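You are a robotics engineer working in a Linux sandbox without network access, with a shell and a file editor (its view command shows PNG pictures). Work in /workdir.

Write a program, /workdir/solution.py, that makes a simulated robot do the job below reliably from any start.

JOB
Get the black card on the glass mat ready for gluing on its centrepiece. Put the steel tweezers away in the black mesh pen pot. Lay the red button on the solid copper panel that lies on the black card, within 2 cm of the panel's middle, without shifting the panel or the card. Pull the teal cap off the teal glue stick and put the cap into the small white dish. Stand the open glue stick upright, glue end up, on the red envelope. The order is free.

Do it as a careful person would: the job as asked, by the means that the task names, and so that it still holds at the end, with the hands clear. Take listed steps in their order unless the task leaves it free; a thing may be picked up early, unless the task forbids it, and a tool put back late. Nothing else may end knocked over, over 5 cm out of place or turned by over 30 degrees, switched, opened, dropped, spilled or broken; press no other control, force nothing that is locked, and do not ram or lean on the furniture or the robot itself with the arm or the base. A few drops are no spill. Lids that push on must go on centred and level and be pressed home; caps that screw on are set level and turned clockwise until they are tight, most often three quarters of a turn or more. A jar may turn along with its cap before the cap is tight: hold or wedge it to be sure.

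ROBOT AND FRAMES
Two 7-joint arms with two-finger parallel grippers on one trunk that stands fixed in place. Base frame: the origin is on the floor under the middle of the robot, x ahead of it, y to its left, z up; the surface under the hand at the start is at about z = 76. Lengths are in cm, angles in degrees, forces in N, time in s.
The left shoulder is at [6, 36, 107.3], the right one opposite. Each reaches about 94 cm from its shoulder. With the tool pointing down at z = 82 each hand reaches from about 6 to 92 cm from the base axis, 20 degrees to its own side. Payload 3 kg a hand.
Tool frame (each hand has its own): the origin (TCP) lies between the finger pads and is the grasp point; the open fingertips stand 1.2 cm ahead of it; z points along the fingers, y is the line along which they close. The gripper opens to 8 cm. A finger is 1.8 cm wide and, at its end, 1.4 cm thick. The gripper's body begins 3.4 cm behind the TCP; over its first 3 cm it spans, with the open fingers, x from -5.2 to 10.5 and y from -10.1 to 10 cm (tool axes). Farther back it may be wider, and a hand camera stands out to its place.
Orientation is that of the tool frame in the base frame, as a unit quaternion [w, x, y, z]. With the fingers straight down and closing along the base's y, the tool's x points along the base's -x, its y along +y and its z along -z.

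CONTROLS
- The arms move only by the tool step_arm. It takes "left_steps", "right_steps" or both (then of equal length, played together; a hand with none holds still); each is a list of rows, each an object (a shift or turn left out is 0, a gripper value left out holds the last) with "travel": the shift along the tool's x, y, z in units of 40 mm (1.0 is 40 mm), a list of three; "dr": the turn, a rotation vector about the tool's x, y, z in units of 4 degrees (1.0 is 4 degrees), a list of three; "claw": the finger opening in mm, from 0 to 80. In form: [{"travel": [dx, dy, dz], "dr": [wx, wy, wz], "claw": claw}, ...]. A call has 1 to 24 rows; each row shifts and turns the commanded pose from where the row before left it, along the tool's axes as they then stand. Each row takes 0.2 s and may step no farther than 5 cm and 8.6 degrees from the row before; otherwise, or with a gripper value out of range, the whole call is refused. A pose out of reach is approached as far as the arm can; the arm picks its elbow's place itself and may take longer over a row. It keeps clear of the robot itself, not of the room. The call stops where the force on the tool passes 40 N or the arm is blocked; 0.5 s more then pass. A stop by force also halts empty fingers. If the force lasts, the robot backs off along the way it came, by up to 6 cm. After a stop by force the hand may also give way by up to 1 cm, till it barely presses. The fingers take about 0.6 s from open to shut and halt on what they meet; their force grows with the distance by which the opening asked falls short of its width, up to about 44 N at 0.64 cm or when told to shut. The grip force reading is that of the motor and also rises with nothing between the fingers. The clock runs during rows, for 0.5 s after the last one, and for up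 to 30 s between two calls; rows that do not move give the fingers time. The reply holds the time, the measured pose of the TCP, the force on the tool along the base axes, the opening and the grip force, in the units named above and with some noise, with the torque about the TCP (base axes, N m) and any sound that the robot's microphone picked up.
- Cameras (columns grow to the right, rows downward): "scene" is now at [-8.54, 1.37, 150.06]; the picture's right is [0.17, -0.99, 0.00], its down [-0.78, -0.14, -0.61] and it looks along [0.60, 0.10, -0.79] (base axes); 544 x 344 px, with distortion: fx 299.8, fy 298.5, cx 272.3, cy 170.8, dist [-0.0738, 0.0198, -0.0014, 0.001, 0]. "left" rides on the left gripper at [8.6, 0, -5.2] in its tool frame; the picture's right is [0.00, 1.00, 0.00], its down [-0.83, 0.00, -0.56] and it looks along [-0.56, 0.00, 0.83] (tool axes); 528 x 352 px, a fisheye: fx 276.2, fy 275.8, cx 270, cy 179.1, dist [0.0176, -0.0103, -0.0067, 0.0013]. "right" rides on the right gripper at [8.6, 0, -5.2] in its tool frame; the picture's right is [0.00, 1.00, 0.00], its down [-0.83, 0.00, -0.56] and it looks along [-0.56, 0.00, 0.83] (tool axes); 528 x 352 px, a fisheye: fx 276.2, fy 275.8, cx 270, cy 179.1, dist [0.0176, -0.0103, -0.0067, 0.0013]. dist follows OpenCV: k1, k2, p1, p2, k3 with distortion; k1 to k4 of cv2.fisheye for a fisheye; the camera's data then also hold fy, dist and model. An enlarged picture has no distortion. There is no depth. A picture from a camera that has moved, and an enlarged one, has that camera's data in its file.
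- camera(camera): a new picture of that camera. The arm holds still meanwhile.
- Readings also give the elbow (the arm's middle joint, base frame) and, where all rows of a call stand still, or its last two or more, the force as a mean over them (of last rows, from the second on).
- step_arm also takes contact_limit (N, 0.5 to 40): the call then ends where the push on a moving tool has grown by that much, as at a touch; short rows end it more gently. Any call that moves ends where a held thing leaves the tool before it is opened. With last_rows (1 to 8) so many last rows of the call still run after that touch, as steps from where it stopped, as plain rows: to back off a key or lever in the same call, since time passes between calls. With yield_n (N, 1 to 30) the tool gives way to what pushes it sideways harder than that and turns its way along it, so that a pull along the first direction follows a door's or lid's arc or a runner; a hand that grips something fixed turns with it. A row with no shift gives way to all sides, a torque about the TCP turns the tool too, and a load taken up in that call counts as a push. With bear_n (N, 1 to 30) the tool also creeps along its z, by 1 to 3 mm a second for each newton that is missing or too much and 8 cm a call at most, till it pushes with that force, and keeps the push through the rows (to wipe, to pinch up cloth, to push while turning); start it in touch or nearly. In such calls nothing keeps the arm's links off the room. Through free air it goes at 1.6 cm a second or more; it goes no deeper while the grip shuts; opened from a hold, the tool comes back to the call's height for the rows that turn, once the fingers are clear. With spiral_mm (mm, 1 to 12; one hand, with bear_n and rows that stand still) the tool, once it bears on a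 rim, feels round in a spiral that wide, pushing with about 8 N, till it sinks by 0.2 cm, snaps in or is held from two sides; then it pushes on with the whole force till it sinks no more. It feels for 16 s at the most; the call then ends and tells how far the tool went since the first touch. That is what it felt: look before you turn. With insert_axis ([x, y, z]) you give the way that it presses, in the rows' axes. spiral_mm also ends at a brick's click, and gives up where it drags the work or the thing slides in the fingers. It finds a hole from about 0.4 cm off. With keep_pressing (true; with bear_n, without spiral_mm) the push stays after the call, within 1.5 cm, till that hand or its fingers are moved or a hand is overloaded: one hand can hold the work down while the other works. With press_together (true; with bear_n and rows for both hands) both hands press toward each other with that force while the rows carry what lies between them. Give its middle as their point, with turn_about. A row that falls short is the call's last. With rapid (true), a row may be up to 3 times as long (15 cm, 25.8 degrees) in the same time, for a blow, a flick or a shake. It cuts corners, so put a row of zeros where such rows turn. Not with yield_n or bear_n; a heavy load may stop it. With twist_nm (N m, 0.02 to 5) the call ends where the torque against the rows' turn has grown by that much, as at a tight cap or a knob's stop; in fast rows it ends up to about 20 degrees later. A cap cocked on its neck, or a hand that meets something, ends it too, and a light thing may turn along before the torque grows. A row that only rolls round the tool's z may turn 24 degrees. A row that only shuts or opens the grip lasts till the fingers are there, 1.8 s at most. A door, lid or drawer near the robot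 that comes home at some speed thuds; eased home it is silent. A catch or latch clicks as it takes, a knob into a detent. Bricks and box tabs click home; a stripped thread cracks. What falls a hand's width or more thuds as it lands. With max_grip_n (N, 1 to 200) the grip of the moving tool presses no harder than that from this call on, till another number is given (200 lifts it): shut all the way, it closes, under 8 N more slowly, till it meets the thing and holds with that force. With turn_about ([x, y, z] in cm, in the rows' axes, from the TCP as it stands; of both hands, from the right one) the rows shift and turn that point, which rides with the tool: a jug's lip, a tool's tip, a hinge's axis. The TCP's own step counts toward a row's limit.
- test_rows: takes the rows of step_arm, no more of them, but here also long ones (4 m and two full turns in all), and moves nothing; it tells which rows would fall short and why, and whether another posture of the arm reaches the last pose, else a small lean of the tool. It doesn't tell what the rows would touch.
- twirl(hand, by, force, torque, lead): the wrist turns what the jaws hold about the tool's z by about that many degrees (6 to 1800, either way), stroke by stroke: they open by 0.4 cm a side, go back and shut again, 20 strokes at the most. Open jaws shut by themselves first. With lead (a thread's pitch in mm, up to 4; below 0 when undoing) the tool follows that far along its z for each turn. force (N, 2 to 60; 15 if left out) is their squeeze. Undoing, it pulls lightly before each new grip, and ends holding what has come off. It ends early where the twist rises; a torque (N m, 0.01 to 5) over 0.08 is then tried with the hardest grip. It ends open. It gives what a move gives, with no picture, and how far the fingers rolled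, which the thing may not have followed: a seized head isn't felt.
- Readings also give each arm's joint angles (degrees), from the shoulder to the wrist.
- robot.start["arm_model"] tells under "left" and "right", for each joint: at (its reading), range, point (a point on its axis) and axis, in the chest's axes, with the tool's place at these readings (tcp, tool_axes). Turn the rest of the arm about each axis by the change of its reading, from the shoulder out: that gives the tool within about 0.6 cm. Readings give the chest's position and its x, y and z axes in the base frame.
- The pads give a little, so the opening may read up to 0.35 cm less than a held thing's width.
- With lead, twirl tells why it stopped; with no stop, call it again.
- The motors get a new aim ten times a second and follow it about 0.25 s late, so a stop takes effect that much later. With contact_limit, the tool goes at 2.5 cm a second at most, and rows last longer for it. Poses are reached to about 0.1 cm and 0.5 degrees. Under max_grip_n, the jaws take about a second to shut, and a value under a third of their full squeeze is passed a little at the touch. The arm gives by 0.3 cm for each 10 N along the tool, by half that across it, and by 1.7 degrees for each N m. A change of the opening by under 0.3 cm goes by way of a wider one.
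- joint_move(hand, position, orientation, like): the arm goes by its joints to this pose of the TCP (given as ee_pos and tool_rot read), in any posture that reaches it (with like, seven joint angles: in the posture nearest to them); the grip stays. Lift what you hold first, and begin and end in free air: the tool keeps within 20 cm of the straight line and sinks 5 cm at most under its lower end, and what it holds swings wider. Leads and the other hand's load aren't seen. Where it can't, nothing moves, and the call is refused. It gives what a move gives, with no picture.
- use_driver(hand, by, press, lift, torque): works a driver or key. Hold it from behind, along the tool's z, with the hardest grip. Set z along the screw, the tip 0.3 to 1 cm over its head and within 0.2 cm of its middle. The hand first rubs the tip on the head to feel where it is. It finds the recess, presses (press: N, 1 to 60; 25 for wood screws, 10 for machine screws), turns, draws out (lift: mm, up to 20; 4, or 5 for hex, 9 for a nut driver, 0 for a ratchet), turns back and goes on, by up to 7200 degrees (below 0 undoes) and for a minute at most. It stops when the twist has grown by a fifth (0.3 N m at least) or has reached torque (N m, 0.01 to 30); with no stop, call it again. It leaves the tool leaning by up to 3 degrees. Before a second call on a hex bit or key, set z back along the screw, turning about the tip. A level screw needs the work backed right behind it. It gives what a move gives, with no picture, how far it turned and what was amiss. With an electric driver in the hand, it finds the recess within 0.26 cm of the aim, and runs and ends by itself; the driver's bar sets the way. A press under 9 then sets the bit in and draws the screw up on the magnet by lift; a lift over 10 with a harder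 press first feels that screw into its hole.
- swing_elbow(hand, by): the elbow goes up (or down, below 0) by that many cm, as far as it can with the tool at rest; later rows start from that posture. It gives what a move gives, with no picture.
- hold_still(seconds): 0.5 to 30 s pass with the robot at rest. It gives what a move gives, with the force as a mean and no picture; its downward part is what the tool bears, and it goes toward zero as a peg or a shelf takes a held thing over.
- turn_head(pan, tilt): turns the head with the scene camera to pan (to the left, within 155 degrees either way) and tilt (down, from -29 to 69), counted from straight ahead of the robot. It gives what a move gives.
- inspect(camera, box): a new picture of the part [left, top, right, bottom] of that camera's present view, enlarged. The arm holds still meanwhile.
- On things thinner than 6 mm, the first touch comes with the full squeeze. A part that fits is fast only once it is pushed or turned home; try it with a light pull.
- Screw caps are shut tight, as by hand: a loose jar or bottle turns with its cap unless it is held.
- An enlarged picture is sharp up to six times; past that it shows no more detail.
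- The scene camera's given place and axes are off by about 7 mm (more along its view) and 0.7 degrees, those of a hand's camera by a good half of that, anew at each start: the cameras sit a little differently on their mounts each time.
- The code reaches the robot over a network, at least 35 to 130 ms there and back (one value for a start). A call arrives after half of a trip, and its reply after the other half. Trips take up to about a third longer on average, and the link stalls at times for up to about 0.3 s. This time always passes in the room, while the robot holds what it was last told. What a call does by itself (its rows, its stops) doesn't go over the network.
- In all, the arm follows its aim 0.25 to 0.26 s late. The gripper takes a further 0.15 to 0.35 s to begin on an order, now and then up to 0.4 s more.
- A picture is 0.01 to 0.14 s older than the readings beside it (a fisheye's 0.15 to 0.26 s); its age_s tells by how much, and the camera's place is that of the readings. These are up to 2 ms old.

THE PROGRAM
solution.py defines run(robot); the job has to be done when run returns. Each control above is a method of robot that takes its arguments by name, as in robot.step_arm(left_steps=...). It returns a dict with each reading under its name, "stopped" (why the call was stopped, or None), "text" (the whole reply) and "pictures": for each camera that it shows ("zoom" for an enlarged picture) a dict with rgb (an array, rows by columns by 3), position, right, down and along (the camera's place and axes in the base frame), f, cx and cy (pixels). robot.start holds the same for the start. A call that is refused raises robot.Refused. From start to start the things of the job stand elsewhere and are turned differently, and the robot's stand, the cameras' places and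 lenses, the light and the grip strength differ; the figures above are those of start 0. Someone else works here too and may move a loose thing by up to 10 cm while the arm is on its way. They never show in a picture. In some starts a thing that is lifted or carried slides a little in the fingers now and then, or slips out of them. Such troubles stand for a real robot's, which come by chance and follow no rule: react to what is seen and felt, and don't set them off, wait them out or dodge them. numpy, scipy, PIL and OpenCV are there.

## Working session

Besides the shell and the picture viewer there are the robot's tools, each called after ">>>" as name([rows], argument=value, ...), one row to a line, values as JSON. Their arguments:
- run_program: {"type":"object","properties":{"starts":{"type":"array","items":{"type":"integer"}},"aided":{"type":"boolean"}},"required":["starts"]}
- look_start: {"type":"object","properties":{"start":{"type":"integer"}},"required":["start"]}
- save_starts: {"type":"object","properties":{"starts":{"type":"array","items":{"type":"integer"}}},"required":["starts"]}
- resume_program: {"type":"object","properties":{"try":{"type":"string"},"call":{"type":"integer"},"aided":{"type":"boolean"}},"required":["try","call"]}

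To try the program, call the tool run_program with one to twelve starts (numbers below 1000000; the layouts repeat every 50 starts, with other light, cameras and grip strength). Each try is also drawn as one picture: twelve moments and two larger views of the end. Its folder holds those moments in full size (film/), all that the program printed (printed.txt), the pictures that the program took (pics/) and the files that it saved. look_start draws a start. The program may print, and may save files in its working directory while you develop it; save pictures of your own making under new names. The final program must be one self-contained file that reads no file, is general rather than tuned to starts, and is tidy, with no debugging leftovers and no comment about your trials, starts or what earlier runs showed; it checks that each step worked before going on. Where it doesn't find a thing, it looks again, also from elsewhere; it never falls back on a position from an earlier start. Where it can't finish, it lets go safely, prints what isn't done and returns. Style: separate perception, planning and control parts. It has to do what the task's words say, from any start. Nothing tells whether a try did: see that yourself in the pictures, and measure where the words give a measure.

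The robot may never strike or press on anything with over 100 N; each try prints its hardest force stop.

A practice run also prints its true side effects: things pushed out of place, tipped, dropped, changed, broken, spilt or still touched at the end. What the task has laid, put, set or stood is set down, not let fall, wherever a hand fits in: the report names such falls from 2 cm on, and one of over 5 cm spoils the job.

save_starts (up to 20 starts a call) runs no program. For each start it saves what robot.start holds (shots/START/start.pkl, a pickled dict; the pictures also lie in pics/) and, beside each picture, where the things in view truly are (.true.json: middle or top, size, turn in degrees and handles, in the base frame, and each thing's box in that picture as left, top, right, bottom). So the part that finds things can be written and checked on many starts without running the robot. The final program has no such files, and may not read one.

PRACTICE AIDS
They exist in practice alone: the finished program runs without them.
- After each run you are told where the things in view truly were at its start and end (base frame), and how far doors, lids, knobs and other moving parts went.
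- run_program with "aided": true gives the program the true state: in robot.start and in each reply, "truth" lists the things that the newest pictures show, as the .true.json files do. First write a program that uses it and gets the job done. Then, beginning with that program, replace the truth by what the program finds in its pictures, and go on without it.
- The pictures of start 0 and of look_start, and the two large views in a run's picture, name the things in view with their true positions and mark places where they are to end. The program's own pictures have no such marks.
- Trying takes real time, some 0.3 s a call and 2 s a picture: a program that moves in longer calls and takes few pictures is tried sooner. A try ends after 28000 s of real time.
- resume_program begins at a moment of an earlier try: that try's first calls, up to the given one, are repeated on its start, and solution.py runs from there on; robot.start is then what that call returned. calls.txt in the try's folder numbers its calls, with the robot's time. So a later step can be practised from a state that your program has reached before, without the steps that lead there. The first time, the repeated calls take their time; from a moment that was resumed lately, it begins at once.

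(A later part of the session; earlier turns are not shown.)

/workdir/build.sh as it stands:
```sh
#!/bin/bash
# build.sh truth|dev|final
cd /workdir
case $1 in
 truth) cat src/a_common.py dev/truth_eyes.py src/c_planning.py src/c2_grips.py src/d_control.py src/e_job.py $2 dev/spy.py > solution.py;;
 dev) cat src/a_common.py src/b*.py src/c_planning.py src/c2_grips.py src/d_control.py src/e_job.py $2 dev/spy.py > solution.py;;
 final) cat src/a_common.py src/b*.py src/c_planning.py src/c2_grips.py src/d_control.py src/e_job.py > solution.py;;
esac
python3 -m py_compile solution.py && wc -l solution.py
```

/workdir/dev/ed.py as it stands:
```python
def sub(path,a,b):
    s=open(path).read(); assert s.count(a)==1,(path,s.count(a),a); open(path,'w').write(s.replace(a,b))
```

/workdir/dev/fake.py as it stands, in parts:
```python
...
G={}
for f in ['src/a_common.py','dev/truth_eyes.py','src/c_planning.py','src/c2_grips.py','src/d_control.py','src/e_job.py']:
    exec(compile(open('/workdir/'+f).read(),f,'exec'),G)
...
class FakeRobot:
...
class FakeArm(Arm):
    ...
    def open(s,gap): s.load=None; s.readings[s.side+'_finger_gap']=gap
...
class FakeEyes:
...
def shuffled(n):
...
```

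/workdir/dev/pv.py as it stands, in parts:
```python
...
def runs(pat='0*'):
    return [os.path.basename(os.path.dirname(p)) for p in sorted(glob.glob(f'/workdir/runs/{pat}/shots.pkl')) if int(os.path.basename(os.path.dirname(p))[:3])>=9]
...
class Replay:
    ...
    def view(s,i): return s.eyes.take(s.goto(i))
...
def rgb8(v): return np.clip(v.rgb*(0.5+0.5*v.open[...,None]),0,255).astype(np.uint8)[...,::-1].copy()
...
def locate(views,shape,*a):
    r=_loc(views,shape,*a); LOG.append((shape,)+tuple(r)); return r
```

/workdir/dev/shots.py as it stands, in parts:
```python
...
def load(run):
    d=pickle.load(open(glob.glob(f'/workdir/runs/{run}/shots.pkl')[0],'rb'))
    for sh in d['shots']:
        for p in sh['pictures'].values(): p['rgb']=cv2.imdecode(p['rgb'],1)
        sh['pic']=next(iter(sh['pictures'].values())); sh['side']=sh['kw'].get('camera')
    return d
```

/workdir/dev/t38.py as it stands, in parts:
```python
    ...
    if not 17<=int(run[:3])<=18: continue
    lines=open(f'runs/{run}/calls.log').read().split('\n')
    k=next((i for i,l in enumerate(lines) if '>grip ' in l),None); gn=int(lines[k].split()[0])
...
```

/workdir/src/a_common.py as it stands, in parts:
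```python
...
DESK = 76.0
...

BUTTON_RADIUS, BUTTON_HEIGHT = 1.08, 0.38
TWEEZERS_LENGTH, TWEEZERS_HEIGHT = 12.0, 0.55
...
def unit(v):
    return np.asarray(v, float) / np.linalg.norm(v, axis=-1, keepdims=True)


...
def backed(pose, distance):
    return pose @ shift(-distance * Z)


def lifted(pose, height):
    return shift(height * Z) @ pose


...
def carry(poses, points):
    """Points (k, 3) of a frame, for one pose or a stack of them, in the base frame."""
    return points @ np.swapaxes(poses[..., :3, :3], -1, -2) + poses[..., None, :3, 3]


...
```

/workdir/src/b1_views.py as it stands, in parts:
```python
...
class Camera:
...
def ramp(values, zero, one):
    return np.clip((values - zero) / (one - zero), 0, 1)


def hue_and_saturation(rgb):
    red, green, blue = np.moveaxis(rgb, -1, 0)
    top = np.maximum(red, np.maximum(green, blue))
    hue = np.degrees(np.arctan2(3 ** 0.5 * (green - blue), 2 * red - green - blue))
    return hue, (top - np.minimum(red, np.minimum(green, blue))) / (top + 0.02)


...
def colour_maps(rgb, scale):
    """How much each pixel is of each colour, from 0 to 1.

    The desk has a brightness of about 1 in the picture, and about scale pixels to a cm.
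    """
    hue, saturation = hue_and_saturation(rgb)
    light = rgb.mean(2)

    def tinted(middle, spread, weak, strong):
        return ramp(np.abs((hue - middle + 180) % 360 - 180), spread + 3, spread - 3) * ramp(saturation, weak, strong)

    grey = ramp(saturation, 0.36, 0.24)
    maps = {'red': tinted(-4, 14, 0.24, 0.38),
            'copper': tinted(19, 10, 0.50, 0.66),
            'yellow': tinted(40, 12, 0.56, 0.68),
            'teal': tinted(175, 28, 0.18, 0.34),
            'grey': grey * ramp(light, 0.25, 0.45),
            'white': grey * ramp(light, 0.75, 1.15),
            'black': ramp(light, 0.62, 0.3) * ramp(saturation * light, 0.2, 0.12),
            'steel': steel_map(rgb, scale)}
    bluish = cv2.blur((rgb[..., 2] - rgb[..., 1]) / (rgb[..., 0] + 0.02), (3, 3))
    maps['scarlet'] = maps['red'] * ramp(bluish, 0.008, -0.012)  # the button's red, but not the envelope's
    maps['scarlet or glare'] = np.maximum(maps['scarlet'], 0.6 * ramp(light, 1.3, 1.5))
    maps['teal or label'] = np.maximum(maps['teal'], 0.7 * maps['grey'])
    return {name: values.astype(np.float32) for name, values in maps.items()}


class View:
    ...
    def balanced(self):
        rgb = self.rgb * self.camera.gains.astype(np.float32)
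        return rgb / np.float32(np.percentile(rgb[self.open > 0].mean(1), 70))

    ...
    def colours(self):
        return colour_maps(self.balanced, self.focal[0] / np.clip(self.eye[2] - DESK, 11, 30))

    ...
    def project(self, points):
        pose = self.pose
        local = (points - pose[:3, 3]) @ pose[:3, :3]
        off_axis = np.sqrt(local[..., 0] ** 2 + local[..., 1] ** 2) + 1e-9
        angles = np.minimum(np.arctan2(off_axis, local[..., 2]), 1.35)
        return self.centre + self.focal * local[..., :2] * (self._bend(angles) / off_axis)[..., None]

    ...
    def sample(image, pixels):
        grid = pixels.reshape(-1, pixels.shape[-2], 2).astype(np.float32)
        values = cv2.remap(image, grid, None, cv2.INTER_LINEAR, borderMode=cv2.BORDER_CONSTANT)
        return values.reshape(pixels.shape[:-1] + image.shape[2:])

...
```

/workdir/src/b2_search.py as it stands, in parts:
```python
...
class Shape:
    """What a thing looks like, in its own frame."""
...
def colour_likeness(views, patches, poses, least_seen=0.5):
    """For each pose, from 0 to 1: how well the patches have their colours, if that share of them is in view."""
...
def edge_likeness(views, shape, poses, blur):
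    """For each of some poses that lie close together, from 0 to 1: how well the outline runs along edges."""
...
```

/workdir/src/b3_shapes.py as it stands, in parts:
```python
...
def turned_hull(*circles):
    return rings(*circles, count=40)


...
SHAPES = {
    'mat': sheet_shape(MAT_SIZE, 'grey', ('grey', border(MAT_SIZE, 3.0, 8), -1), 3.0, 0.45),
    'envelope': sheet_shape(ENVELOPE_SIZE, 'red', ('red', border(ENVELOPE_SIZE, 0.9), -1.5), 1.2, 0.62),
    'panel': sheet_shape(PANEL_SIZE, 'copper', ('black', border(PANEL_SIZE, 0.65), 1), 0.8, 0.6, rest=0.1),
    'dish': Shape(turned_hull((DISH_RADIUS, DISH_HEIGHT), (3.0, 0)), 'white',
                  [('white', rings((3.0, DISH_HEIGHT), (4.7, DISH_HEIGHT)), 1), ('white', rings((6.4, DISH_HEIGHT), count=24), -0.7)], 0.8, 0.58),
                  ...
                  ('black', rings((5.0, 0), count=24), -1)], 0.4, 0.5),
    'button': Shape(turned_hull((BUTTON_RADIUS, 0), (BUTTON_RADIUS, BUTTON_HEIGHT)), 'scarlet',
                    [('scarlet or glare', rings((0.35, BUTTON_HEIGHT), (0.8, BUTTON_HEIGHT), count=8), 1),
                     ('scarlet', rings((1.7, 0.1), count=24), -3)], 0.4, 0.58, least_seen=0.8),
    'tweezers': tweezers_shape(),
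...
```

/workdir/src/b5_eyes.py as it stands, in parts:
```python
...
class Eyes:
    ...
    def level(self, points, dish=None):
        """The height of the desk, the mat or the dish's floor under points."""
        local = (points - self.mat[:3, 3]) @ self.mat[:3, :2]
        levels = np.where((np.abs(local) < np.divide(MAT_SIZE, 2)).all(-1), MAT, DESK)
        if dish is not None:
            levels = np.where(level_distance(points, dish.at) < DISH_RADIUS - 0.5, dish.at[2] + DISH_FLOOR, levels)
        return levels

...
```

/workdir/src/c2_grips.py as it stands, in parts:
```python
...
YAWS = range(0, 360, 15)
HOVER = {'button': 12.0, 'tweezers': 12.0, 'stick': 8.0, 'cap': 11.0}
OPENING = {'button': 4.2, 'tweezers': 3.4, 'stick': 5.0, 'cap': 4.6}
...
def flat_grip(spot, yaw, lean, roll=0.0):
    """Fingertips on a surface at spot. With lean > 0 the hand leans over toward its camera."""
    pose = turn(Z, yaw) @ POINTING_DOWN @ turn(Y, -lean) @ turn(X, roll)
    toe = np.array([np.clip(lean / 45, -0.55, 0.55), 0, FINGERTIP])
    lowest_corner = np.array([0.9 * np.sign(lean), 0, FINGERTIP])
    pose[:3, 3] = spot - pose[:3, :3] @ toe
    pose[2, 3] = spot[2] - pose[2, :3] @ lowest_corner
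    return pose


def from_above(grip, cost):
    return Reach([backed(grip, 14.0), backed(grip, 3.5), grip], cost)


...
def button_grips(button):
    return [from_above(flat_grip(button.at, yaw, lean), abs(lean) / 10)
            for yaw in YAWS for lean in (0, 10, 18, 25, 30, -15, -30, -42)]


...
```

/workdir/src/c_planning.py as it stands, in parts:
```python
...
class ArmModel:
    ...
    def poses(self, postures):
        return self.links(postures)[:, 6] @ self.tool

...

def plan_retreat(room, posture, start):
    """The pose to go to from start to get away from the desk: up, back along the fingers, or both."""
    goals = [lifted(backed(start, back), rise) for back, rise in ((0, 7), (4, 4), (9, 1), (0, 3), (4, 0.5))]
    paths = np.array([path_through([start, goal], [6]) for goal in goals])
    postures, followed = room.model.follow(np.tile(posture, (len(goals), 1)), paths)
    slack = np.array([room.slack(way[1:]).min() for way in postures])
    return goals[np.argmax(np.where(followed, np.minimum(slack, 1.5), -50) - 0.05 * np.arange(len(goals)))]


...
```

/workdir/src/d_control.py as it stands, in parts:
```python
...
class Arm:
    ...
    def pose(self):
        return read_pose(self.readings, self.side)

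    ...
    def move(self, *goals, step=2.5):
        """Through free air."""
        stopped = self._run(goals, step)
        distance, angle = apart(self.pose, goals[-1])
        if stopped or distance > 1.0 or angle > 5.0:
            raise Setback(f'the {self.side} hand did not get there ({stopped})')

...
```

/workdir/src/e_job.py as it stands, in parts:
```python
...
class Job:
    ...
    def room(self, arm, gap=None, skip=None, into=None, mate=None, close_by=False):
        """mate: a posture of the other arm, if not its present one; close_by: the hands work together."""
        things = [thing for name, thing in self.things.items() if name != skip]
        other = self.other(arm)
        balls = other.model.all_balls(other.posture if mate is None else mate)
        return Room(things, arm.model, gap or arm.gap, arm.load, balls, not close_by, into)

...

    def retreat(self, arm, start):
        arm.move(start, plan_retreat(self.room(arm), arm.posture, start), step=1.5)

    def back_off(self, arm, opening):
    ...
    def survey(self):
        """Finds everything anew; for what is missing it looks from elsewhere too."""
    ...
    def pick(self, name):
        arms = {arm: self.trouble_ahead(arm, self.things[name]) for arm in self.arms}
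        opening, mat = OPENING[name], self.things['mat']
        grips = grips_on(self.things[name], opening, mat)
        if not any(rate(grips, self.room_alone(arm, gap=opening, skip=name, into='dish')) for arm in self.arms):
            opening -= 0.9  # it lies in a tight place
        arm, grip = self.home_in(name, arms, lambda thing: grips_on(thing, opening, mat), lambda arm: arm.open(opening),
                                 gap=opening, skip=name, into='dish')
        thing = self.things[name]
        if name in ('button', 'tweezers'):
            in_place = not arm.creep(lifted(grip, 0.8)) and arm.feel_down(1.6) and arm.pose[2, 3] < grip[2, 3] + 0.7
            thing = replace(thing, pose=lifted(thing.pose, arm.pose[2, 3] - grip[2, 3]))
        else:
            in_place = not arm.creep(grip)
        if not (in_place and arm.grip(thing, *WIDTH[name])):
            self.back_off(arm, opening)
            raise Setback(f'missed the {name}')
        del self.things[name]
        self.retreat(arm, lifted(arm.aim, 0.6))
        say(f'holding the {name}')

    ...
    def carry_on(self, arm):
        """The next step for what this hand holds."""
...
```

View /workdir/view/a.png

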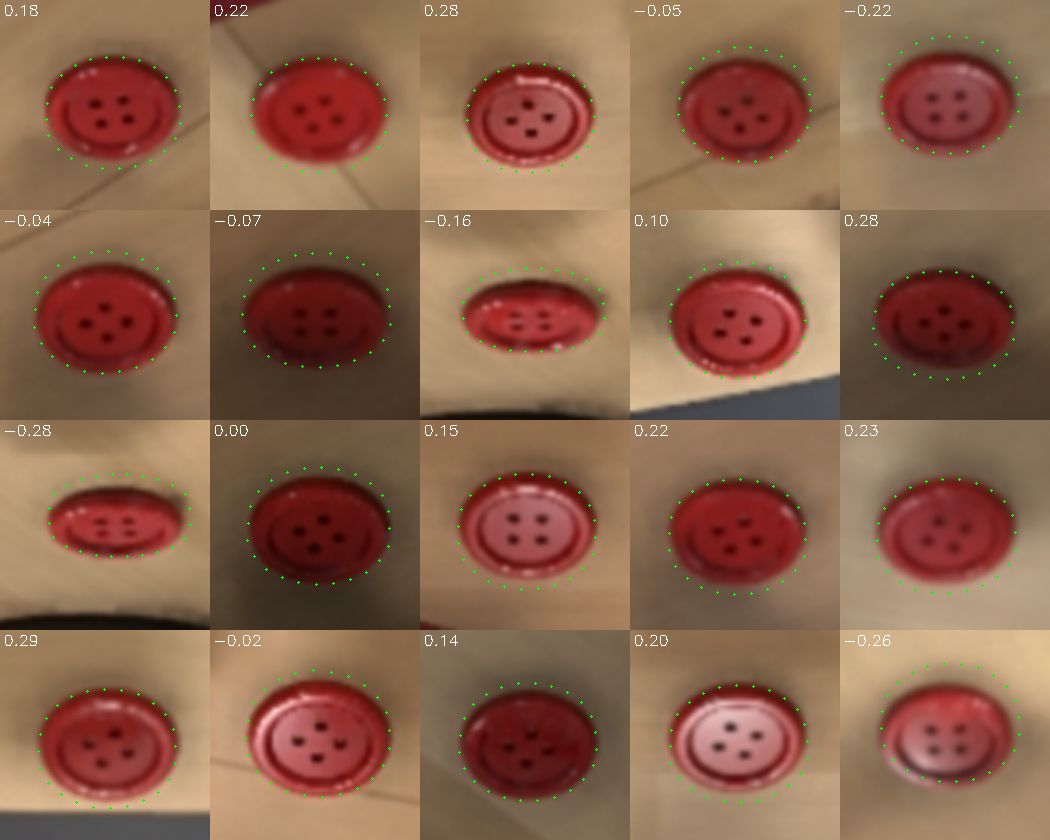

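```bash
cd /workdir && cat > dev/t39.py <<'EOF'
from pv import *
S=[]
for run in runs():
    if not 12<=int(run[:3])<=18: continue
    lines=open(f'runs/{run}/calls.log').read().split('\n')
    k=next((i for i,l in enumerate(lines) if '>grip ' in l),None)
    if k is None: continue
    gn=int(lines[k].split()[0])
    r=Replay(run); i=[j for j,s in enumerate(r.shots) if s['n']<gn][-1]; sh=r.shots[i]; side=sh['side']
    if 'button' not in sh['truth'] or run=='012_start5': continue
    c=np.array(sh['truth']['button']['centre']); v=r.view(i); arm=r.arms[side]; hx=unit(arm.pose[:3,0]*[1,1,0]); hy=arm.pose[:3,1]
    v.colours; v.__dict__['colours']={k:v.colours[k] for k in ('scarlet','scarlet or glare')}
    idx=[j for j in r.first if r.shots[j]['side']==side]; views=[r.view(j) for j in idx]; w=views[-1]
    light=np.max([x.balanced.mean(2) for x in views],0); zs=np.arange(0.3,2.4,0.02); ts=[]
    for s in (-1,1):
        pts=np.array([[[0.9,s*(arm.gap/2+y),z] for z in zs] for y in (0.35,0.45,0.55,0.65)])
        prof=w.sample(light,w.project(carry(arm.pose,pts.reshape(-1,3))).reshape(4,-1,2)).mean(0); ts.append(zs[np.argmax(np.gradient(prof))])
    S.append((v,c,hx,hy,np.mean(ts),r.eyes.area(c),r.eyes.level(c)))
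for name,circ in dict(cyl=[(1.08,0),(1.08,.38)],a=[(0.9,0),(1.08,.19),(0.9,.38)],b=[(0.9,0),(1.06,.12),(1.06,.22),(0.9,.35)],c=[(0.85,0),(1.05,.1),(1.05,.2),(0.85,.32)],d=[(0.8,0),(1.05,.17),(0.8,.34)],e=[(0.8,0),(1.02,.17),(0.8,.34)],f=[(0.8,0),(1.08,.17),(0.8,.34)]).items():
    sh=replace(SHAPES['button'],hull=turned_hull(*circ)); o=[]
    for v,c,hx,hy,t,area,lev in S:
        p,l=locate([v],sh,area,lambda p:lev); o.append(((c-p[:3,3])@hx,(c-p[:3,3])@hy,l,t))
    o=np.array(o); f=np.polyfit(o[:,3],o[:,0],1)
    print(name,o.mean(0)[:3],o.std(0)[:3],'max',np.abs(o[:,0]).max().round(2),'with pads',f,(np.polyval(f,o[:,3])-o[:,0]).std().round(3))
EOF
dev/py dev/t39.py
```

```text
cyl [ 0.04 -0.02  0.73] [0.19 0.06 0.05] max 0.37 with pads [-1.07  0.93] 0.156
a [ 0.1  -0.01  0.93] [0.08 0.05 0.03] max 0.27 with pads [-0.61  0.61] 0.045
b [ 0.12 -0.01  0.94] [0.06 0.05 0.04] max 0.27 with pads [-0.52  0.55] 0.039
c [ 0.12 -0.02  0.94] [0.07 0.05 0.03] max 0.32 with pads [-0.58  0.61] 0.039
d [ 0.1  -0.01  0.92] [0.07 0.05 0.02] max 0.27 with pads [-0.54  0.56] 0.047
e [ 0.08 -0.01  0.88] [0.07 0.05 0.03] max 0.27 with pads [-0.54  0.54] 0.046
f [ 0.11 -0.02  0.93] [0.07 0.05 0.03] max 0.27 with pads [-0.51  0.54] 0.045
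```

```bash
cd /workdir && sed -i 's/^for name,circ in dict(.*$/for name,circ in dict(g=[(0.9,0.1),(1.06,.22),(1.06,.32),(0.9,.45)],h=[(0.9,0.08),(1.08,.19),(1.08,.3),(0.9,.42)],i=[(0.9,0.05),(1.08,.18),(1.08,.28),(0.9,.38)]).items():/' dev/t39.py && dev/py dev/t39.py; cat dev/t26.py
```

```text
g [ 0.02 -0.01  0.93] [0.08 0.05 0.04] max 0.22 with pads [-0.71  0.61] 0.046
h [ 0.06 -0.01  0.91] [0.07 0.05 0.04] max 0.22 with pads [-0.58  0.55] 0.043
i [ 0.07 -0.01  0.91] [0.07 0.05 0.04] max 0.27 with pads [-0.63  0.6 ] 0.04
from pv import *
# button variants: true and best false likeness in surveys and close looks
S=SHAPES['button']; ins,ring=S.patches[0][1],S.patches[1][1]

def test(V,area,th,R):
    o=[]
    for s in (S,):
        l=np.nan; W=V
        if th is not None:
            a=(th.at[0]-1.5,th.at[0]+1.5,th.at[1]-1.5,th.at[1]+1.5); p,l=locate(V,s,a,R.eyes.level)
            if p is not None and level_distance(p[:3,3],th.at)>0.45: l=-l
            W=[v.without([carry(th.pose,S.hull)]) for v in V]
        p,f=locate(W,s,area,R.eyes.level); o+=[l,f]
    return o
for r in runs(sys.argv[1]):
    R=Replay(r); groups=[]; cur=[]; sv=[]; cl=[]
    for i,sh in enumerate(R.shots):
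        if sh['stack'][-3]=='survey': cur.append(i); continue
        if cur: groups.append(cur); cur=[]
        if 'button' in sh['truth'] and not sh['loads'] and level_distance(sh['truth']['button']['centre'],read_pose(sh['state'],sh['side'])[:3,3])<9: groups.append([i])
    if cur: groups.append(cur)
    out=[]
    for idx in groups:
        T=R.truth(range(idx[-1]+1)); th=true_thing('button',T); tall=[t for n in('pot','stick') for t in [true_thing(n,T)] if t]
        if any(l[0]=='button' for l in R.shots[idx[0]]['loads'].values()): th=None
        V=[R.view(i).without(R.eyes.loads()+[b for t in tall for b in bodies_of(t)]) for i in idx]
        if len(idx)==1 and V[0].sample(V[0].open,V[0].project(carry(th.pose,S.hull))[None]).mean()<0.9: continue
        o=test(V,R.eyes.area(None if len(idx)>1 else th.at),th,R)
        out.append(('S' if len(idx)>1 else '')+'%d:%.0f/%.0f'%(R.shots[idx[0]]['n'],*(100*np.array(o)))+(str((LOG[-1][1][:2,3]-R.eyes.mat[:2,3]).round()) if o[1]>0.53 else ''))
    print(r[2:],' '.join(out),flush=True)
```

```bash
cd /workdir && cat > /tmp/e.py <<'EOF'
from ed import sub
sub('src/b3_shapes.py',"""    'button': Shape(turned_hull((BUTTON_RADIUS, 0), (BUTTON_RADIUS, BUTTON_HEIGHT)), 'scarlet',""",
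"""    'button': Shape(turned_hull((0.9, 0.08), (BUTTON_RADIUS, 0.2), (BUTTON_RADIUS, 0.3), (0.9, 0.43)), 'scarlet',""")
sub('src/a_common.py','BUTTON_RADIUS, BUTTON_HEIGHT = 1.08, 0.38','BUTTON_RADIUS, BUTTON_HEIGHT = 1.06, 0.38')
EOF
dev/py /tmp/e.py; dev/py dev/t26.py '01[3-6]*' > /tmp/a1 & dev/py dev/t26.py '01[78]*' > /tmp/a2; wait; cat /tmp/a1 /tmp/a2 | cut -c1-220
```

```text
3_start6 S5:90/52 25:94/50 27:84/52 S37:94/53 57:92/33 59:88/28 73:92/31 S111:92/51 S243:92/52
3_start7 S5:92/51 24:96/43 26:97/28 S36:93/51 57:94/41 59:96/38 S68:93/51 87:96/43 89:96/31 S99:93/50 119:96/42 121:96/41 135:93/46 S166:90/52 S218:92/52 S276:90/53 S335:89/52
3_start8 S7:84/53 26:78/21 28:96/28 S39:84/52 59:93/17 61:96/0 75:93/49 S90:91/53[-25.  -4.] S162:91/53 S220:86/53 240:93/38 242:77/49 S257:91/53
4_start11 S5:83/52 25:94/39 27:95/37 39:88/46 65:87/45 83:90/49 85:83/50 97:68/42 138:79/45 140:86/39 152:93/39
4_start13 S5:87/49 25:93/42 27:95/23 39:87/45 65:85/47 83:90/49 85:82/46 97:68/39 141:80/42 143:90/34 155:94/46
4_start9 S5:90/51 25:93/39 27:94/37
6_start15 S5:84/56[-40.  -2.] 25:96/49 27:96/47 41:94/41 S59:92/54[-40.  -2.] S133:91/44 S193:92/37 S231:92/56[-40.  -2.]
6_start16 S7:90/49 27:90/41 29:94/37 35:90/44 37:94/38 S49:91/45 70:95/42 72:96/36 86:93/37 S107:90/49 S159:91/48 S237:90/49 S299:91/48
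6_start17 S5:89/57[ 12. -46.] 25:92/42 27:93/20 S37:86/59[ 12. -46.] 58:85/36 60:80/24 74:92/34 S101:92/54[ 13. -46.] S173:92/49 S236:92/49 S336:92/51
7_start56 S5:92/53 25:94/52 27:96/49 41:94/0 S133:93/51
7_start57 S3:91/51 22:91/43 24:95/33 38:92/47 S122:91/51
7_start58 S4:86/54[-25.  -4.] 23:79/32 25:95/16 39:94/41 S131:93/55[-25.  -4.]
7_start59 S4:90/51 24:93/0 26:93/0 40:93/34 S127:93/50
7_start60 S5:88/51 24:81/0 26:90/32 40:93/39 S133:89/52
7_start61 S5:86/54[-40.   2.] 25:95/39 27:96/40 41:93/41 S132:93/53[-44.  10.]
7_start63 S5:89/49 25:92/42 27:94/18 41:94/42 S127:93/50
7_start64 S5:93/58[ 13. -46.] 26:94/45 28:93/47 42:94/0
7_start68 S5:87/51 24:87/39 26:97/36 40:93/38 S127:94/51
7_start69 S5:94/49 25:94/48 27:95/45 41:93/39 S133:93/52
8_start64 S5:93/56[ 12. -46.] 26:93/45 28:91/46 S36:85/51 57:90/0 59:87/34 73:94/0 S164:88/55[ 12. -46.]
8_start70 S5:87/50 25:96/34 27:96/29 41:94/45 S139:94/64[-45.   4.]
8_start72 S5:86/56[-46.  12.] 24:89/48 26:94/37 40:94/44 S127:93/56[-44.  15.]
8_start73 S5:79/51 25:94/42 27:95/42 41:93/39 S127:92/50
8_start74 S5:90/50 24:85/43 29:79/26 31:94/19 45:91/39 S134:92/51
8_start75 S5:81/58[-43.  22.] 24:53/48 26:94/45 40:92/39 S125:91/58[-43.  21.]
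8_start76 S6:94/51 27:90/37 29:95/33 43:94/41 S139:92/52
8_start77 S5:93/57[-39.  24.] 24:95/32 26:96/27 40:93/48 S130:92/57[-39.  24.]
8_start78 S5:81/48 24:88/36 26:85/35 40:94/56[-16.  -3.] S133:94/52
8_start79 S7:88/57[-39.  17.] 26:89/0 28:80/0 42:92/0 S126:92/56[-39.  14.]
```

```bash
cd /workdir && grep -A4 '^24 ' runs/018_start75/calls.log | cut -c1-150; cat > dev/t40.py <<'EOF'
from pv import *
r=Replay('018_start75'); i=[j for j,s in enumerate(r.shots) if s['n']==24][0]; v=r.view(i); c=np.array(r.shots[i]['truth']['button']['centre']); px=v.project(c[None])[0].astype(int)
p,l=locate([v],SHAPES['button'],r.eyes.area(c),r.eyes.level); print(p[:3,3],l,c)
print(colour_likeness([v],SHAPES['button'].patches[:1],p[None]),colour_likeness([v],SHAPES['button'].patches[1:],p[None]),edge_likeness([v],SHAPES['button'],p[None],0.05))
ims=[rgb8(v),np.repeat((v.colours['scarlet']*255).astype(np.uint8)[...,None],3,2)]
cv2.imwrite('view/a.png',np.hstack([cv2.resize(im[px[1]-45:px[1]+45,px[0]-45:px[0]+45],None,fx=4,fy=4,interpolation=cv2.INTER_CUBIC) for im in ims]))
EOF
dev/py dev/t40.py
```

```text
24 t=68.5 camera home_in>look_again>close_look>take
     locate black 7.4 1 [34.76  0.8  76.  ] 0.06 / 0.50
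     locate teal 5.0 1 None 0.00 / 0.48
     locate scarlet 1.1 1 [19.56 14.95 76.  ] 0.59 / 0.58
25 t=74.2 step_arm work>pick>home_in>creep right [19.61, 15.06, 80.65] gap 4.19 F [0.5, 0.1, -0.6] J [46, 28, 27, 130, -27, 28, -86]  
[19.76 14.95 76.  ] 0.5325902058233892 [19.7 15.  76.2]
[0.41] [1.] [0.44]
```

View /workdir/view/a.png

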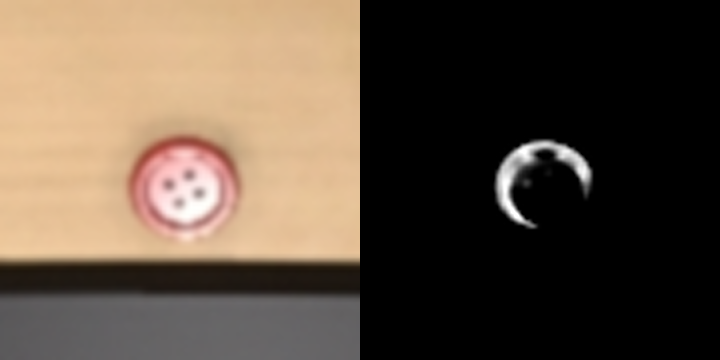

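```bash
cd /workdir && cat >> dev/t40.py <<'EOF'
h,s=hue_and_saturation(v.balanced); L=v.balanced.mean(2)
np.set_printoptions(precision=2,linewidth=200)
for d in ((0,1),(1,0)):
    idx=(px[1]+np.arange(-16,17,2)*d[0],px[0]+np.arange(-16,17,2)*d[1]); print(h[idx].round(),s[idx],L[idx],((v.balanced[...,2]-v.balanced[...,1])/v.balanced[...,0])[idx],sep='\n')
EOF
dev/py dev/t40.py
```

```text
[19.76 14.95 76.  ] 0.5325902058233892 [19.7 15.  76.2]
[0.41] [1.] [0.44]
[36. 28. 13.  8.  8. 11. 10. 14. 19. 22. 27. 30. 25. 10. 11. 20. 33.]
[0.4  0.45 0.56 0.45 0.38 0.3  0.32 0.26 0.21 0.19 0.17 0.17 0.19 0.36 0.39 0.48 0.39]
[1.15 1.05 0.8  1.04 1.13 1.37 1.04 1.2  1.47 1.38 1.53 1.56 1.52 1.06 1.13 0.88 1.18]
[-0.24 -0.21 -0.13 -0.06 -0.06 -0.06 -0.06 -0.07 -0.07 -0.07 -0.08 -0.08 -0.08 -0.07 -0.08 -0.17 -0.22]
[36. 35. 26.  9. 11. 13. 12. 14. 19. 27. 27. 32. 50. 23. 17. 28. 34.]
[0.4  0.41 0.45 0.62 0.37 0.3  0.29 0.26 0.21 0.17 0.18 0.17 0.12 0.23 0.31 0.3  0.37]
[1.15 1.1  0.97 0.63 1.22 1.37 1.4  1.32 1.47 1.55 1.37 1.26 1.62 1.33 1.16 1.39 1.27]
[-0.24 -0.24 -0.2  -0.11 -0.08 -0.07 -0.07 -0.06 -0.07 -0.08 -0.08 -0.09 -0.1  -0.09 -0.1  -0.14 -0.21]
```

```bash
cd /workdir && cat > /tmp/e.py <<'EOF'
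from ed import sub
sub('src/b1_views.py',"""    maps['scarlet or glare'] = np.maximum(maps['scarlet'], 0.6 * ramp(light, 1.3, 1.5))
""","""    pink = tinted(6, 12, 0.1, 0.18) * ramp(saturation, 0.5, 0.4) * ramp(light, 0.9, 1.05)
    maps['scarlet or glare'] = np.maximum(np.maximum(maps['scarlet'], pink), 0.6 * ramp(light, 1.3, 1.5))
""")
sub('src/b3_shapes.py',"-3)], 0.4, 0.58, least_seen=0.8),","-3)], 0.4, 0.62, least_seen=0.8),")
sub('src/c2_grips.py',"""    return [from_above(flat_grip(button.at, yaw, lean), abs(lean) / 10)
            for yaw in YAWS for lean in (0, 10, 18, 25, 30, -15, -30, -42)]
""","""    \"\"\"The more the hand leans, the less of the thin button its fingers get.\"\"\"
    return [from_above(flat_grip(button.at, yaw, lean), abs(lean) / 15 + (lean / 12) ** 2)
            for yaw in YAWS for lean in (0, 6, 12, 18, 24, 30, -6, -12, -20, -30, -42)]
""")
sub('src/c2_grips.py',"np.clip(lean / 45, -0.55, 0.55)","np.clip(lean / 30, -0.62, 0.62)")
EOF
dev/py /tmp/e.py; dev/py dev/t26.py '01[3-6]*' > /tmp/a1 & dev/py dev/t26.py '01[78]*' > /tmp/a2; wait; cat /tmp/a1 /tmp/a2 | tr ' ' '\n' | grep ':' | python3 -c "
import sys,re
t=[];f=[]
for l in sys.stdin:
    m=re.match(r'S?\d+:(\S+?)/(\d+)',l); t.append(float(m.group(1))); f.append(int(m.group(2)))
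print(sorted(t)[:12],sorted(f)[-12:])"
```

```text
[63.0, 75.0, 77.0, 77.0, 80.0, 80.0, 80.0, 80.0, 81.0, 81.0, 81.0, 82.0] [56, 56, 56, 57, 57, 57, 57, 58, 58, 58, 59, 64]
```

```bash
cd /workdir && cat > /tmp/e.py <<'EOF'
from ed import sub
sub('src/c_planning.py','''def plan_retreat(room, posture, start):
    """The pose to go to from start to get away from the desk: up, back along the fingers, or both."""
    goals = [lifted(backed(start, back), rise) for back, rise in ((0, 7), (4, 4), (9, 1), (0, 3), (4, 0.5))]
''','''def plan_retreat(room, posture, start, length):
    """The pose to go to from start to get about so far away from the desk: up, back along the fingers, or both."""
    ways = length * np.array([(0, 1), (0.57, 0.57), (1.3, 0.15), (0, 0.43), (0.57, 0.07)])
    goals = [lifted(backed(start, back), rise) for back, rise in ways]
''')
sub('src/e_job.py','''    def retreat(self, arm, start):
        arm.move(start, plan_retreat(self.room(arm), arm.posture, start), step=1.5)
''','''    def retreat(self, arm, start, length=7.0):
        arm.move(start, plan_retreat(self.room(arm), arm.posture, start, length), step=1.5)
''')
sub('src/e_job.py','''        self.retreat(arm, lifted(arm.aim, 0.6))
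''','''        self.retreat(arm, lifted(arm.aim, 0.6), min(HOVER[name], 7.0))
''')
sub('src/c2_grips.py',"HOVER = {'button': 12.0, 'tweezers': 12.0, 'stick': 8.0, 'cap': 11.0}","HOVER = {'button': 3.0, 'tweezers': 12.0, 'stick': 8.0, 'cap': 11.0}  # how high a thing is carried")
EOF
dev/py /tmp/e.py; cat > dev/t41.py <<'EOF'
from fake import *
import fake
# greatest height of the button on its way
H=[]
_run0=FakeArm._run; _sw0=FakeArm.swing
def note(s,p):
    if s.load is not None: H.append((p@s.load.pose)[2,3]-DESK)
def _run(s,goals,step,**o):
    for g in goals: note(s,g)
    return _run0(s,goals,step,**o)
def sw(s,q): note(s,s.model.poses(q[None])[0]); H.append(-1) if s.load is not None else 0; return _sw0(s,q)
FakeArm._run=_run; FakeArm.swing=sw
for n in map(int,sys.argv[1:]):
    th=shuffled(n); FakeEyes.things=th; H.clear(); G['say']=lambda t:None
    j=G['Job'](FakeRobot(n%30)); j.survey(); j.pick('button'); arm=[a for a in j.arms if a.load][0]; lean=np.degrees(np.arcsin(arm.load.pose[0,2])); j.carry_on(arm)
    print(f'{n}:{max(H):.0f}{"s" if -1 in H else ""}/{lean:.0f}',end=' ',flush=True)
EOF
dev/py dev/t41.py $(seq 0 29) > /tmp/a1 & dev/py dev/t41.py $(seq 30 59) > /tmp/a2; wait; cat /tmp/a1 /tmp/a2
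```

```text
0:10/-7 1:17/-0 2:10/-0 3:7/-2 4:11/-12 5:4/-1 6:4/2 7:7/-0 8:4/-1 9:4/2 10:4/-0 11:4/-2 12:5/-23 13:4/-4 14:5/-19 15:4/-2 16:4/1 17:4/1 18:4/0 19:4/-4 20:4/-4 21:13/1 22:4/0 23:4/0 24:4/-0 25:13/1 26:4/-1 27:4/-3 28:4/0 29:17/-1 30:8/5 31:17/-0 32:7/-0 33:7/-2 34:17s/-30 35:4/5 36:4/8 37:4/-30 38:4/-1 39:4/2 40:4/-0 41:4/-2 42:5/-17 43:4/-4 44:4/-1 45:4/-2 46:4/1 47:4/1 48:4/-6 49:4/2 50:4/-4 51:13/1 52:4/0 53:4/0 54:4/-0 55:13/1 56:4/-1 57:4/-3 58:4/0 59:17/-1 
```

```bash
cd /workdir && ./build.sh dev
```

```text
2038 solution.py
```

>>> run_program(starts=[112,162,114,104,100], aided=true)

```text
start 112: the program ran to its end; ended at 339 s after 148 calls; force stops 0; side effects: none; picture: runs/023_start112/film.png
truly, at the start (base frame, cm): steel craft tweezers middle [71.6, -12.1, 76.8], turned -122.0 degrees; pen pot middle [22.0, 1.0, 80.9], turned 75.0 degrees; button middle [22.5, 8.7, 76.2], turned 98.0 degrees; copper spacer panel middle [53.7, 9.5, 76.6], turned -93.0 degrees; glue stick middle [40.0, -18.0, 80.3], turned -90.0 degrees; small dish middle [55.2, -12.8, 77.7], turned -55.0 degrees; red envelope middle [36.9, 18.7, 76.0], turned -96.0 degrees; glue stick cap middle [40.0, -18.0, 84.1], turned -90.0 degrees; clear glue cap middle [67.7, 21.1, 78.1], turned -90.0 degrees; copper offcut middle [71.3, 30.5, 76.6], turned 70.0 degrees; copper tree base middle [73.0, 16.0, 76.6], turned -63.0 degrees; wide copper tree tier middle [73.5, 17.2, 76.5], turned -30.0 degrees; glass craft mat middle [64.1, 9.7, 76.2], turned -90.0 degrees; copper offcut middle [73.9, 29.9, 76.7], turned -95.0 degrees; copper offcut middle [73.2, 31.6, 76.5], turned 90.0 degrees; copper offcut middle [73.6, 32.0, 76.6], turned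 7.0 degrees
truly, at the end (base frame, cm): pen pot middle [22.0, 1.0, 80.9], turned 75.0 degrees; button middle [53.3, 9.3, 76.8], turned -39.0 degrees; copper spacer panel middle [53.7, 9.5, 76.6], turned -93.0 degrees; glue stick middle [36.7, 18.9, 80.4], turned 105.0 degrees; small dish middle [55.2, -12.8, 77.7], turned -55.0 degrees; red envelope middle [36.9, 18.7, 76.0], turned -96.0 degrees; craft glue bottle middle [37.7, -62.0, 77.5], turned -90.0 degrees; cream card base middle [52.5, -45.5, 76.0], turned -88.0 degrees; white insert paper middle [54.0, -65.5, 76.0]; sliding press bed middle [64.4, 60.0, 81.3], slid to 0.0 (shut 0.0, open 17.0); ruler middle [46.5, 82.0, 76.1], turned -89.0 degrees; press crank middle [72.0, 56.8, 85.1], turned to 0.0 degrees (shut 0.0, open 360.0); white background panel middle [56.5, -30.0, 76.0], turned -92.0 degrees; red mounting card middle [60.0, 76.5, 76.0], turned -96.0 degrees; kraft gift tag middle [65.5, -38.5, 76.0], turned -94.0 degrees; lid middle [73.0, -62.0, 81.5], turned -90.0 degrees
truly, parts that move: sliding press bed slides from 0 (shut) to 170 (open) mm: 0 at the start, 0 to 0 on the way, 0 at the end; press crank turns from 0 (shut) to 360 (open) degrees: 0 at the start, 0 to 0 on the way, 0 at the end; tweezer leg turns from 0 (shut) to 4 (open) degrees: -0 at the start, -0 to 0.2 on the way, -0 at the end
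[31] holding the button
[41] set the button down
[53] holding the tweezers
[80] set the tweezers down
[91] holding the stick
[103] pulled the cap off
[112] set the stick down
[124] set the cap down
[148] done: the button on the middle of the copper panel
[148] done: the tweezers in the pen pot
[148] done: the open glue stick upright on the envelope
[148] done: the cap in the dish
cpu 97.6

start 162: the program ran to its end; ended at 352 s after 154 calls; force stops 0; side effects: none; picture: runs/023_start162/film.png
truly, at the start (base frame, cm): steel craft tweezers middle [71.6, -12.1, 76.8], turned -122.0 degrees; pen pot middle [22.0, 1.0, 80.9], turned 75.0 degrees; button middle [22.5, 8.7, 76.2], turned 98.0 degrees; copper spacer panel middle [53.7, 9.5, 76.6], turned -93.0 degrees; glue stick middle [40.0, -18.0, 80.3], turned -90.0 degrees; small dish middle [55.2, -12.8, 77.7], turned -55.0 degrees; red envelope middle [36.9, 18.7, 76.0], turned -96.0 degrees; glue stick cap middle [40.0, -18.0, 84.1], turned -90.0 degrees; white background panel middle [56.5, -30.0, 76.0], turned -92.0 degrees; copper art deco frame middle [54.6, -0.4, 76.5], turned -95.0 degrees; yellow gel pen cap middle [23.4, 4.3, 86.8], turned 75.0 degrees; clear glue cap middle [67.7, 21.1, 78.1], turned -90.0 degrees; red gel pen cap middle [22.4, 4.6, 86.7], turned 75.0 degrees; cream greeting label middle [65.5, -28.5, 76.0], turned -87.0 degrees; yellow gel pen middle [22.7, 1.6, 82.3], turned 75.0 degrees; copper offcut middle [71.3, 30.5, 76.6], turned 70.0 degrees
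truly, at the end (base frame, cm): pen pot middle [22.0, 1.0, 80.9], turned 75.0 degrees; button middle [53.7, 9.3, 76.8], turned -8.0 degrees; copper spacer panel middle [53.7, 9.5, 76.6], turned -93.0 degrees; glue stick middle [36.9, 19.0, 80.4], turned 105.0 degrees; small dish middle [55.2, -12.8, 77.7], turned -55.0 degrees; red envelope middle [36.9, 18.7, 76.0], turned -96.0 degrees; craft glue bottle middle [37.7, -62.0, 77.5], turned -90.0 degrees; cream card base middle [52.5, -45.5, 76.0], turned -88.0 degrees; white insert paper middle [54.0, -65.5, 76.0]; sliding press bed middle [64.4, 60.0, 81.3], slid to 0.0 (shut 0.0, open 17.0); ruler middle [46.5, 82.0, 76.1], turned -89.0 degrees; press crank middle [72.0, 56.8, 85.1], turned to 0.0 degrees (shut 0.0, open 360.0); white background panel middle [56.5, -30.0, 76.0], turned -92.0 degrees; red mounting card middle [60.0, 76.5, 76.0], turned -96.0 degrees; kraft gift tag middle [65.5, -38.5, 76.0], turned -94.0 degrees; lid middle [73.0, -62.0, 81.5], turned -90.0 degrees
truly, parts that move: sliding press bed slides from 0 (shut) to 170 (open) mm: 0 at the start, 0 to 0 on the way, 0 at the end; press crank turns from 0 (shut) to 360 (open) degrees: 0 at the start, 0 to 0 on the way, 0 at the end; tweezer leg turns from 0 (shut) to 4 (open) degrees: -0 at the start, -0 to 0.1 on the way, -0 at the end
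[31] holding the button
[41] set the button down
[53] holding the tweezers
[75] things have changed on the way to the pot; planning anew
[86] set the tweezers down
[97] holding the stick
[109] pulled the cap off
[118] set the stick down
[130] set the cap down
[154] done: the button on the middle of the copper panel
[154] done: the tweezers in the pen pot
[154] done: the open glue stick upright on the envelope
[154] done: the cap in the dish
cpu 88.9

start 114: the program ran to its end; ended at 424 s after 172 calls; force stops 0; side effects: none; picture: runs/023_start114/film.png
truly, at the start (base frame, cm): steel craft tweezers middle [86.6, -12.2, 76.8], turned -122.0 degrees; pen pot middle [48.3, 9.6, 80.9], turned -12.0 degrees; button middle [53.1, 17.0, 76.2], turned -116.0 degrees; copper spacer panel middle [68.7, 9.5, 76.6], turned -93.0 degrees; glue stick middle [55.0, -18.0, 80.3], turned -90.0 degrees; small dish middle [73.2, -16.4, 77.7], turned -94.0 degrees; red envelope middle [39.8, 22.0, 76.0], turned -7.0 degrees; glue stick cap middle [55.0, -18.0, 84.1], turned -90.0 degrees; red gel pen cap middle [51.9, 9.4, 86.7], turned -12.0 degrees; yellow gel pen cap middle [51.7, 8.3, 86.8], turned -12.0 degrees; short lamp head middle [80.8, -27.5, 133.6], turned to 0.0 degrees (shut -60.0, open 60.0); red gel pen middle [49.1, 10.0, 82.3], turned -12.0 degrees; white background panel middle [71.5, -30.0, 76.0], turned -92.0 degrees; yellow gel pen middle [48.9, 8.9, 82.3], turned -12.0 degrees; cream card base middle [67.5, -45.5, 76.0], turned -88.0 degrees; cream greeting label middle [80.5, -28.5, 76.0], turned -87.0 degrees
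truly, at the end (base frame, cm): steel craft tweezers middle [47.0, 10.0, 81.5], turned 80.0 degrees; pen pot middle [48.3, 9.8, 80.9], turned -12.0 degrees; button middle [68.6, 9.6, 76.8], turned -105.0 degrees; copper spacer panel middle [68.7, 9.5, 76.6], turned -93.0 degrees; glue stick middle [39.6, 21.8, 80.4], turned 88.0 degrees; small dish middle [73.2, -16.4, 77.7], turned -94.0 degrees; red envelope middle [39.8, 22.0, 76.0], turned -7.0 degrees; craft glue bottle middle [52.7, -62.0, 77.5], turned -90.0 degrees; cream card base middle [67.5, -45.5, 76.0], turned -88.0 degrees; white insert paper middle [69.0, -65.5, 76.0]; ruler middle [61.5, 82.0, 76.1], turned -89.0 degrees
truly, parts that move: short lamp head turns from -60 (shut) to 60 (open) degrees: 0 at the start, 0 to 0 on the way, 0 at the end; tweezer leg turns from 0 (shut) to 4 (open) degrees: -0 at the start, -0 to -0 on the way, -0 at the end; press crank turns from 0 (shut) to 360 (open) degrees: 0 at the start, 0 to 0 on the way, 0 at the end; sliding press bed slides from 0 (shut) to 170 (open) mm: 0 at the start, 0 to 0 on the way, 0 at the end
[54] holding the button
[64] set the button down
[78] holding the tweezers
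[106] set the tweezers down
[116] holding the stick
[129] pulled the cap off
[138] set the stick down
[149] set the cap down
[172] done: the button on the middle of the copper panel
[172] done: the tweezers in the pen pot
[172] done: the open glue stick upright on the envelope
[172] done: the cap in the dish
cpu 182.0

start 104: the program ran to its end; ended at 377 s after 161 calls; force stops 0; side effects: none; picture: runs/023_start104/film.png
truly, at the start (base frame, cm): steel craft tweezers middle [76.6, -12.1, 76.8], turned -122.0 degrees; pen pot middle [44.1, -5.1, 80.9], turned 135.0 degrees; button middle [35.5, 0.4, 76.2], turned -74.0 degrees; copper spacer panel middle [58.7, 9.5, 76.6], turned -93.0 degrees; glue stick middle [45.0, -18.0, 80.3], turned -90.0 degrees; small dish middle [63.9, -15.0, 77.7], turned -4.0 degrees; red envelope middle [40.0, 22.5, 76.0], turned 107.0 degrees; glue stick cap middle [45.0, -18.0, 84.1], turned -90.0 degrees; red gel pen cap middle [41.2, -3.0, 86.7], turned 135.0 degrees; yellow gel pen cap middle [41.9, -2.2, 86.8], turned 135.0 degrees; red gel pen middle [43.2, -5.0, 82.3], turned 135.0 degrees; yellow gel pen middle [44.0, -4.2, 82.3], turned 135.0 degrees; white background panel middle [61.5, -30.0, 76.0], turned -92.0 degrees; cream card base middle [57.5, -45.5, 76.0], turned -88.0 degrees; cream greeting label middle [70.5, -28.5, 76.0], turned -87.0 degrees; black card panel middle [58.7, 9.7, 76.5], turned -94.0 degrees
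truly, at the end (base frame, cm): steel craft tweezers middle [45.7, -5.6, 81.5], turned 71.0 degrees; pen pot middle [44.2, -5.0, 80.9], turned 136.0 degrees; button middle [58.7, 9.5, 76.8], turned -59.0 degrees; copper spacer panel middle [58.7, 9.5, 76.6], turned -93.0 degrees; glue stick middle [40.0, 22.5, 80.4], turned 167.0 degrees; small dish middle [63.9, -15.0, 77.7], turned -4.0 degrees; red envelope middle [40.0, 22.5, 76.0], turned 107.0 degrees; craft glue bottle middle [42.7, -62.0, 77.5], turned -90.0 degrees; cream card base middle [57.5, -45.5, 76.0], turned -88.0 degrees; white insert paper middle [59.0, -65.5, 76.0]; sliding press bed middle [69.4, 60.0, 81.3], slid to 0.0 (shut 0.0, open 17.0); ruler middle [51.5, 82.0, 76.1], turned -89.0 degrees; white background panel middle [61.5, -30.0, 76.0], turned -92.0 degrees; press crank middle [77.0, 56.8, 85.1], turned to 0.0 degrees (shut 0.0, open 360.0); kraft gift tag middle [70.5, -38.5, 76.0], turned -94.0 degrees
truly, parts that move: sliding press bed slides from 0 (shut) to 170 (open) mm: 0 at the start, 0 to 0 on the way, 0 at the end; press crank turns from 0 (shut) to 360 (open) degrees: 0 at the start, 0 to 0 on the way, 0 at the end; tweezer leg turns from 0 (shut) to 4 (open) degrees: -0 at the start, -0 to 0.1 on the way, -0 at the end
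[33] holding the button
[43] set the button down
[55] things have changed on the way to the tweezers; planning anew
[64] holding the tweezers
[90] set the tweezers down
[100] holding the stick
[113] pulled the cap off
[122] set the stick down
[133] set the cap down
[161] done: the button on the middle of the copper panel
[161] done: the tweezers in the pen pot
[161] done: the open glue stick upright on the envelope
[161] done: the cap in the dish
cpu 103.6

start 100: the program ran to its end; ended at 337 s after 143 calls; force stops 0; side effects: none; picture: runs/023_start100/film.png
truly, at the start (base frame, cm): steel craft tweezers middle [76.6, -2.1, 76.8], turned -122.0 degrees; pen pot middle [27.4, -3.6, 80.9], turned 26.0 degrees; button middle [37.0, -6.4, 76.2], turned -4.0 degrees; copper spacer panel middle [58.7, 19.5, 76.6], turned -93.0 degrees; glue stick middle [45.0, -8.0, 80.3], turned -90.0 degrees; small dish middle [55.9, -5.7, 77.7], turned -97.0 degrees; red envelope middle [40.7, 32.1, 76.0], turned 83.0 degrees; short lamp head middle [70.8, -17.5, 133.6], turned to 0.0 degrees (shut -60.0, open 60.0); glue stick cap middle [45.0, -8.0, 84.1], turned -90.0 degrees; white background panel middle [61.5, -20.0, 76.0], turned -92.0 degrees; cream card base middle [57.5, -35.5, 76.0], turned -88.0 degrees; yellow gel pen cap middle [30.8, -2.6, 86.8], turned 25.0 degrees; cream greeting label middle [70.5, -18.5, 76.0], turned -87.0 degrees; red gel pen cap middle [30.4, -1.6, 86.7], turned 26.0 degrees; kraft gift tag middle [70.5, -28.5, 76.0], turned -94.0 degrees; black card panel middle [58.7, 19.7, 76.5], turned -94.0 degrees
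truly, at the end (base frame, cm): steel craft tweezers middle [26.5, -5.2, 81.6], turned -29.0 degrees; pen pot middle [27.4, -3.6, 80.9], turned 25.0 degrees; button middle [58.8, 19.5, 76.8], turned -63.0 degrees; copper spacer panel middle [58.7, 19.5, 76.6], turned -93.0 degrees; glue stick middle [40.9, 32.1, 80.4], turned -179.0 degrees; small dish middle [55.9, -5.7, 77.7], turned -97.0 degrees; red envelope middle [40.7, 32.1, 76.0], turned 83.0 degrees; craft glue bottle middle [42.7, -52.0, 77.5], turned -90.0 degrees; white insert paper middle [59.0, -55.5, 76.0]; cream card base middle [57.5, -35.5, 76.0], turned -88.0 degrees; sliding press bed middle [69.4, 70.0, 81.3], slid to 0.0 (shut 0.0, open 17.0)
truly, parts that move: short lamp head turns from -60 (shut) to 60 (open) degrees: 0 at the start, 0 to 0 on the way, 0 at the end; sliding press bed slides from 0 (shut) to 170 (open) mm: 0 at the start, 0 to 0 on the way, 0 at the end; tweezer leg turns from 0 (shut) to 4 (open) degrees: -0 at the start, -0 to 0.1 on the way, -0 at the end
[30] holding the button
[40] set the button down
[49] holding the tweezers
[77] set the tweezers down
[87] holding the stick
[99] pulled the cap off
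[108] set the stick down
[119] set the cap down
[143] done: the button on the middle of the copper panel
[143] done: the tweezers in the pen pot
[143] done: the open glue stick upright on the envelope
[143] done: the cap in the dish
cpu 94.1
```

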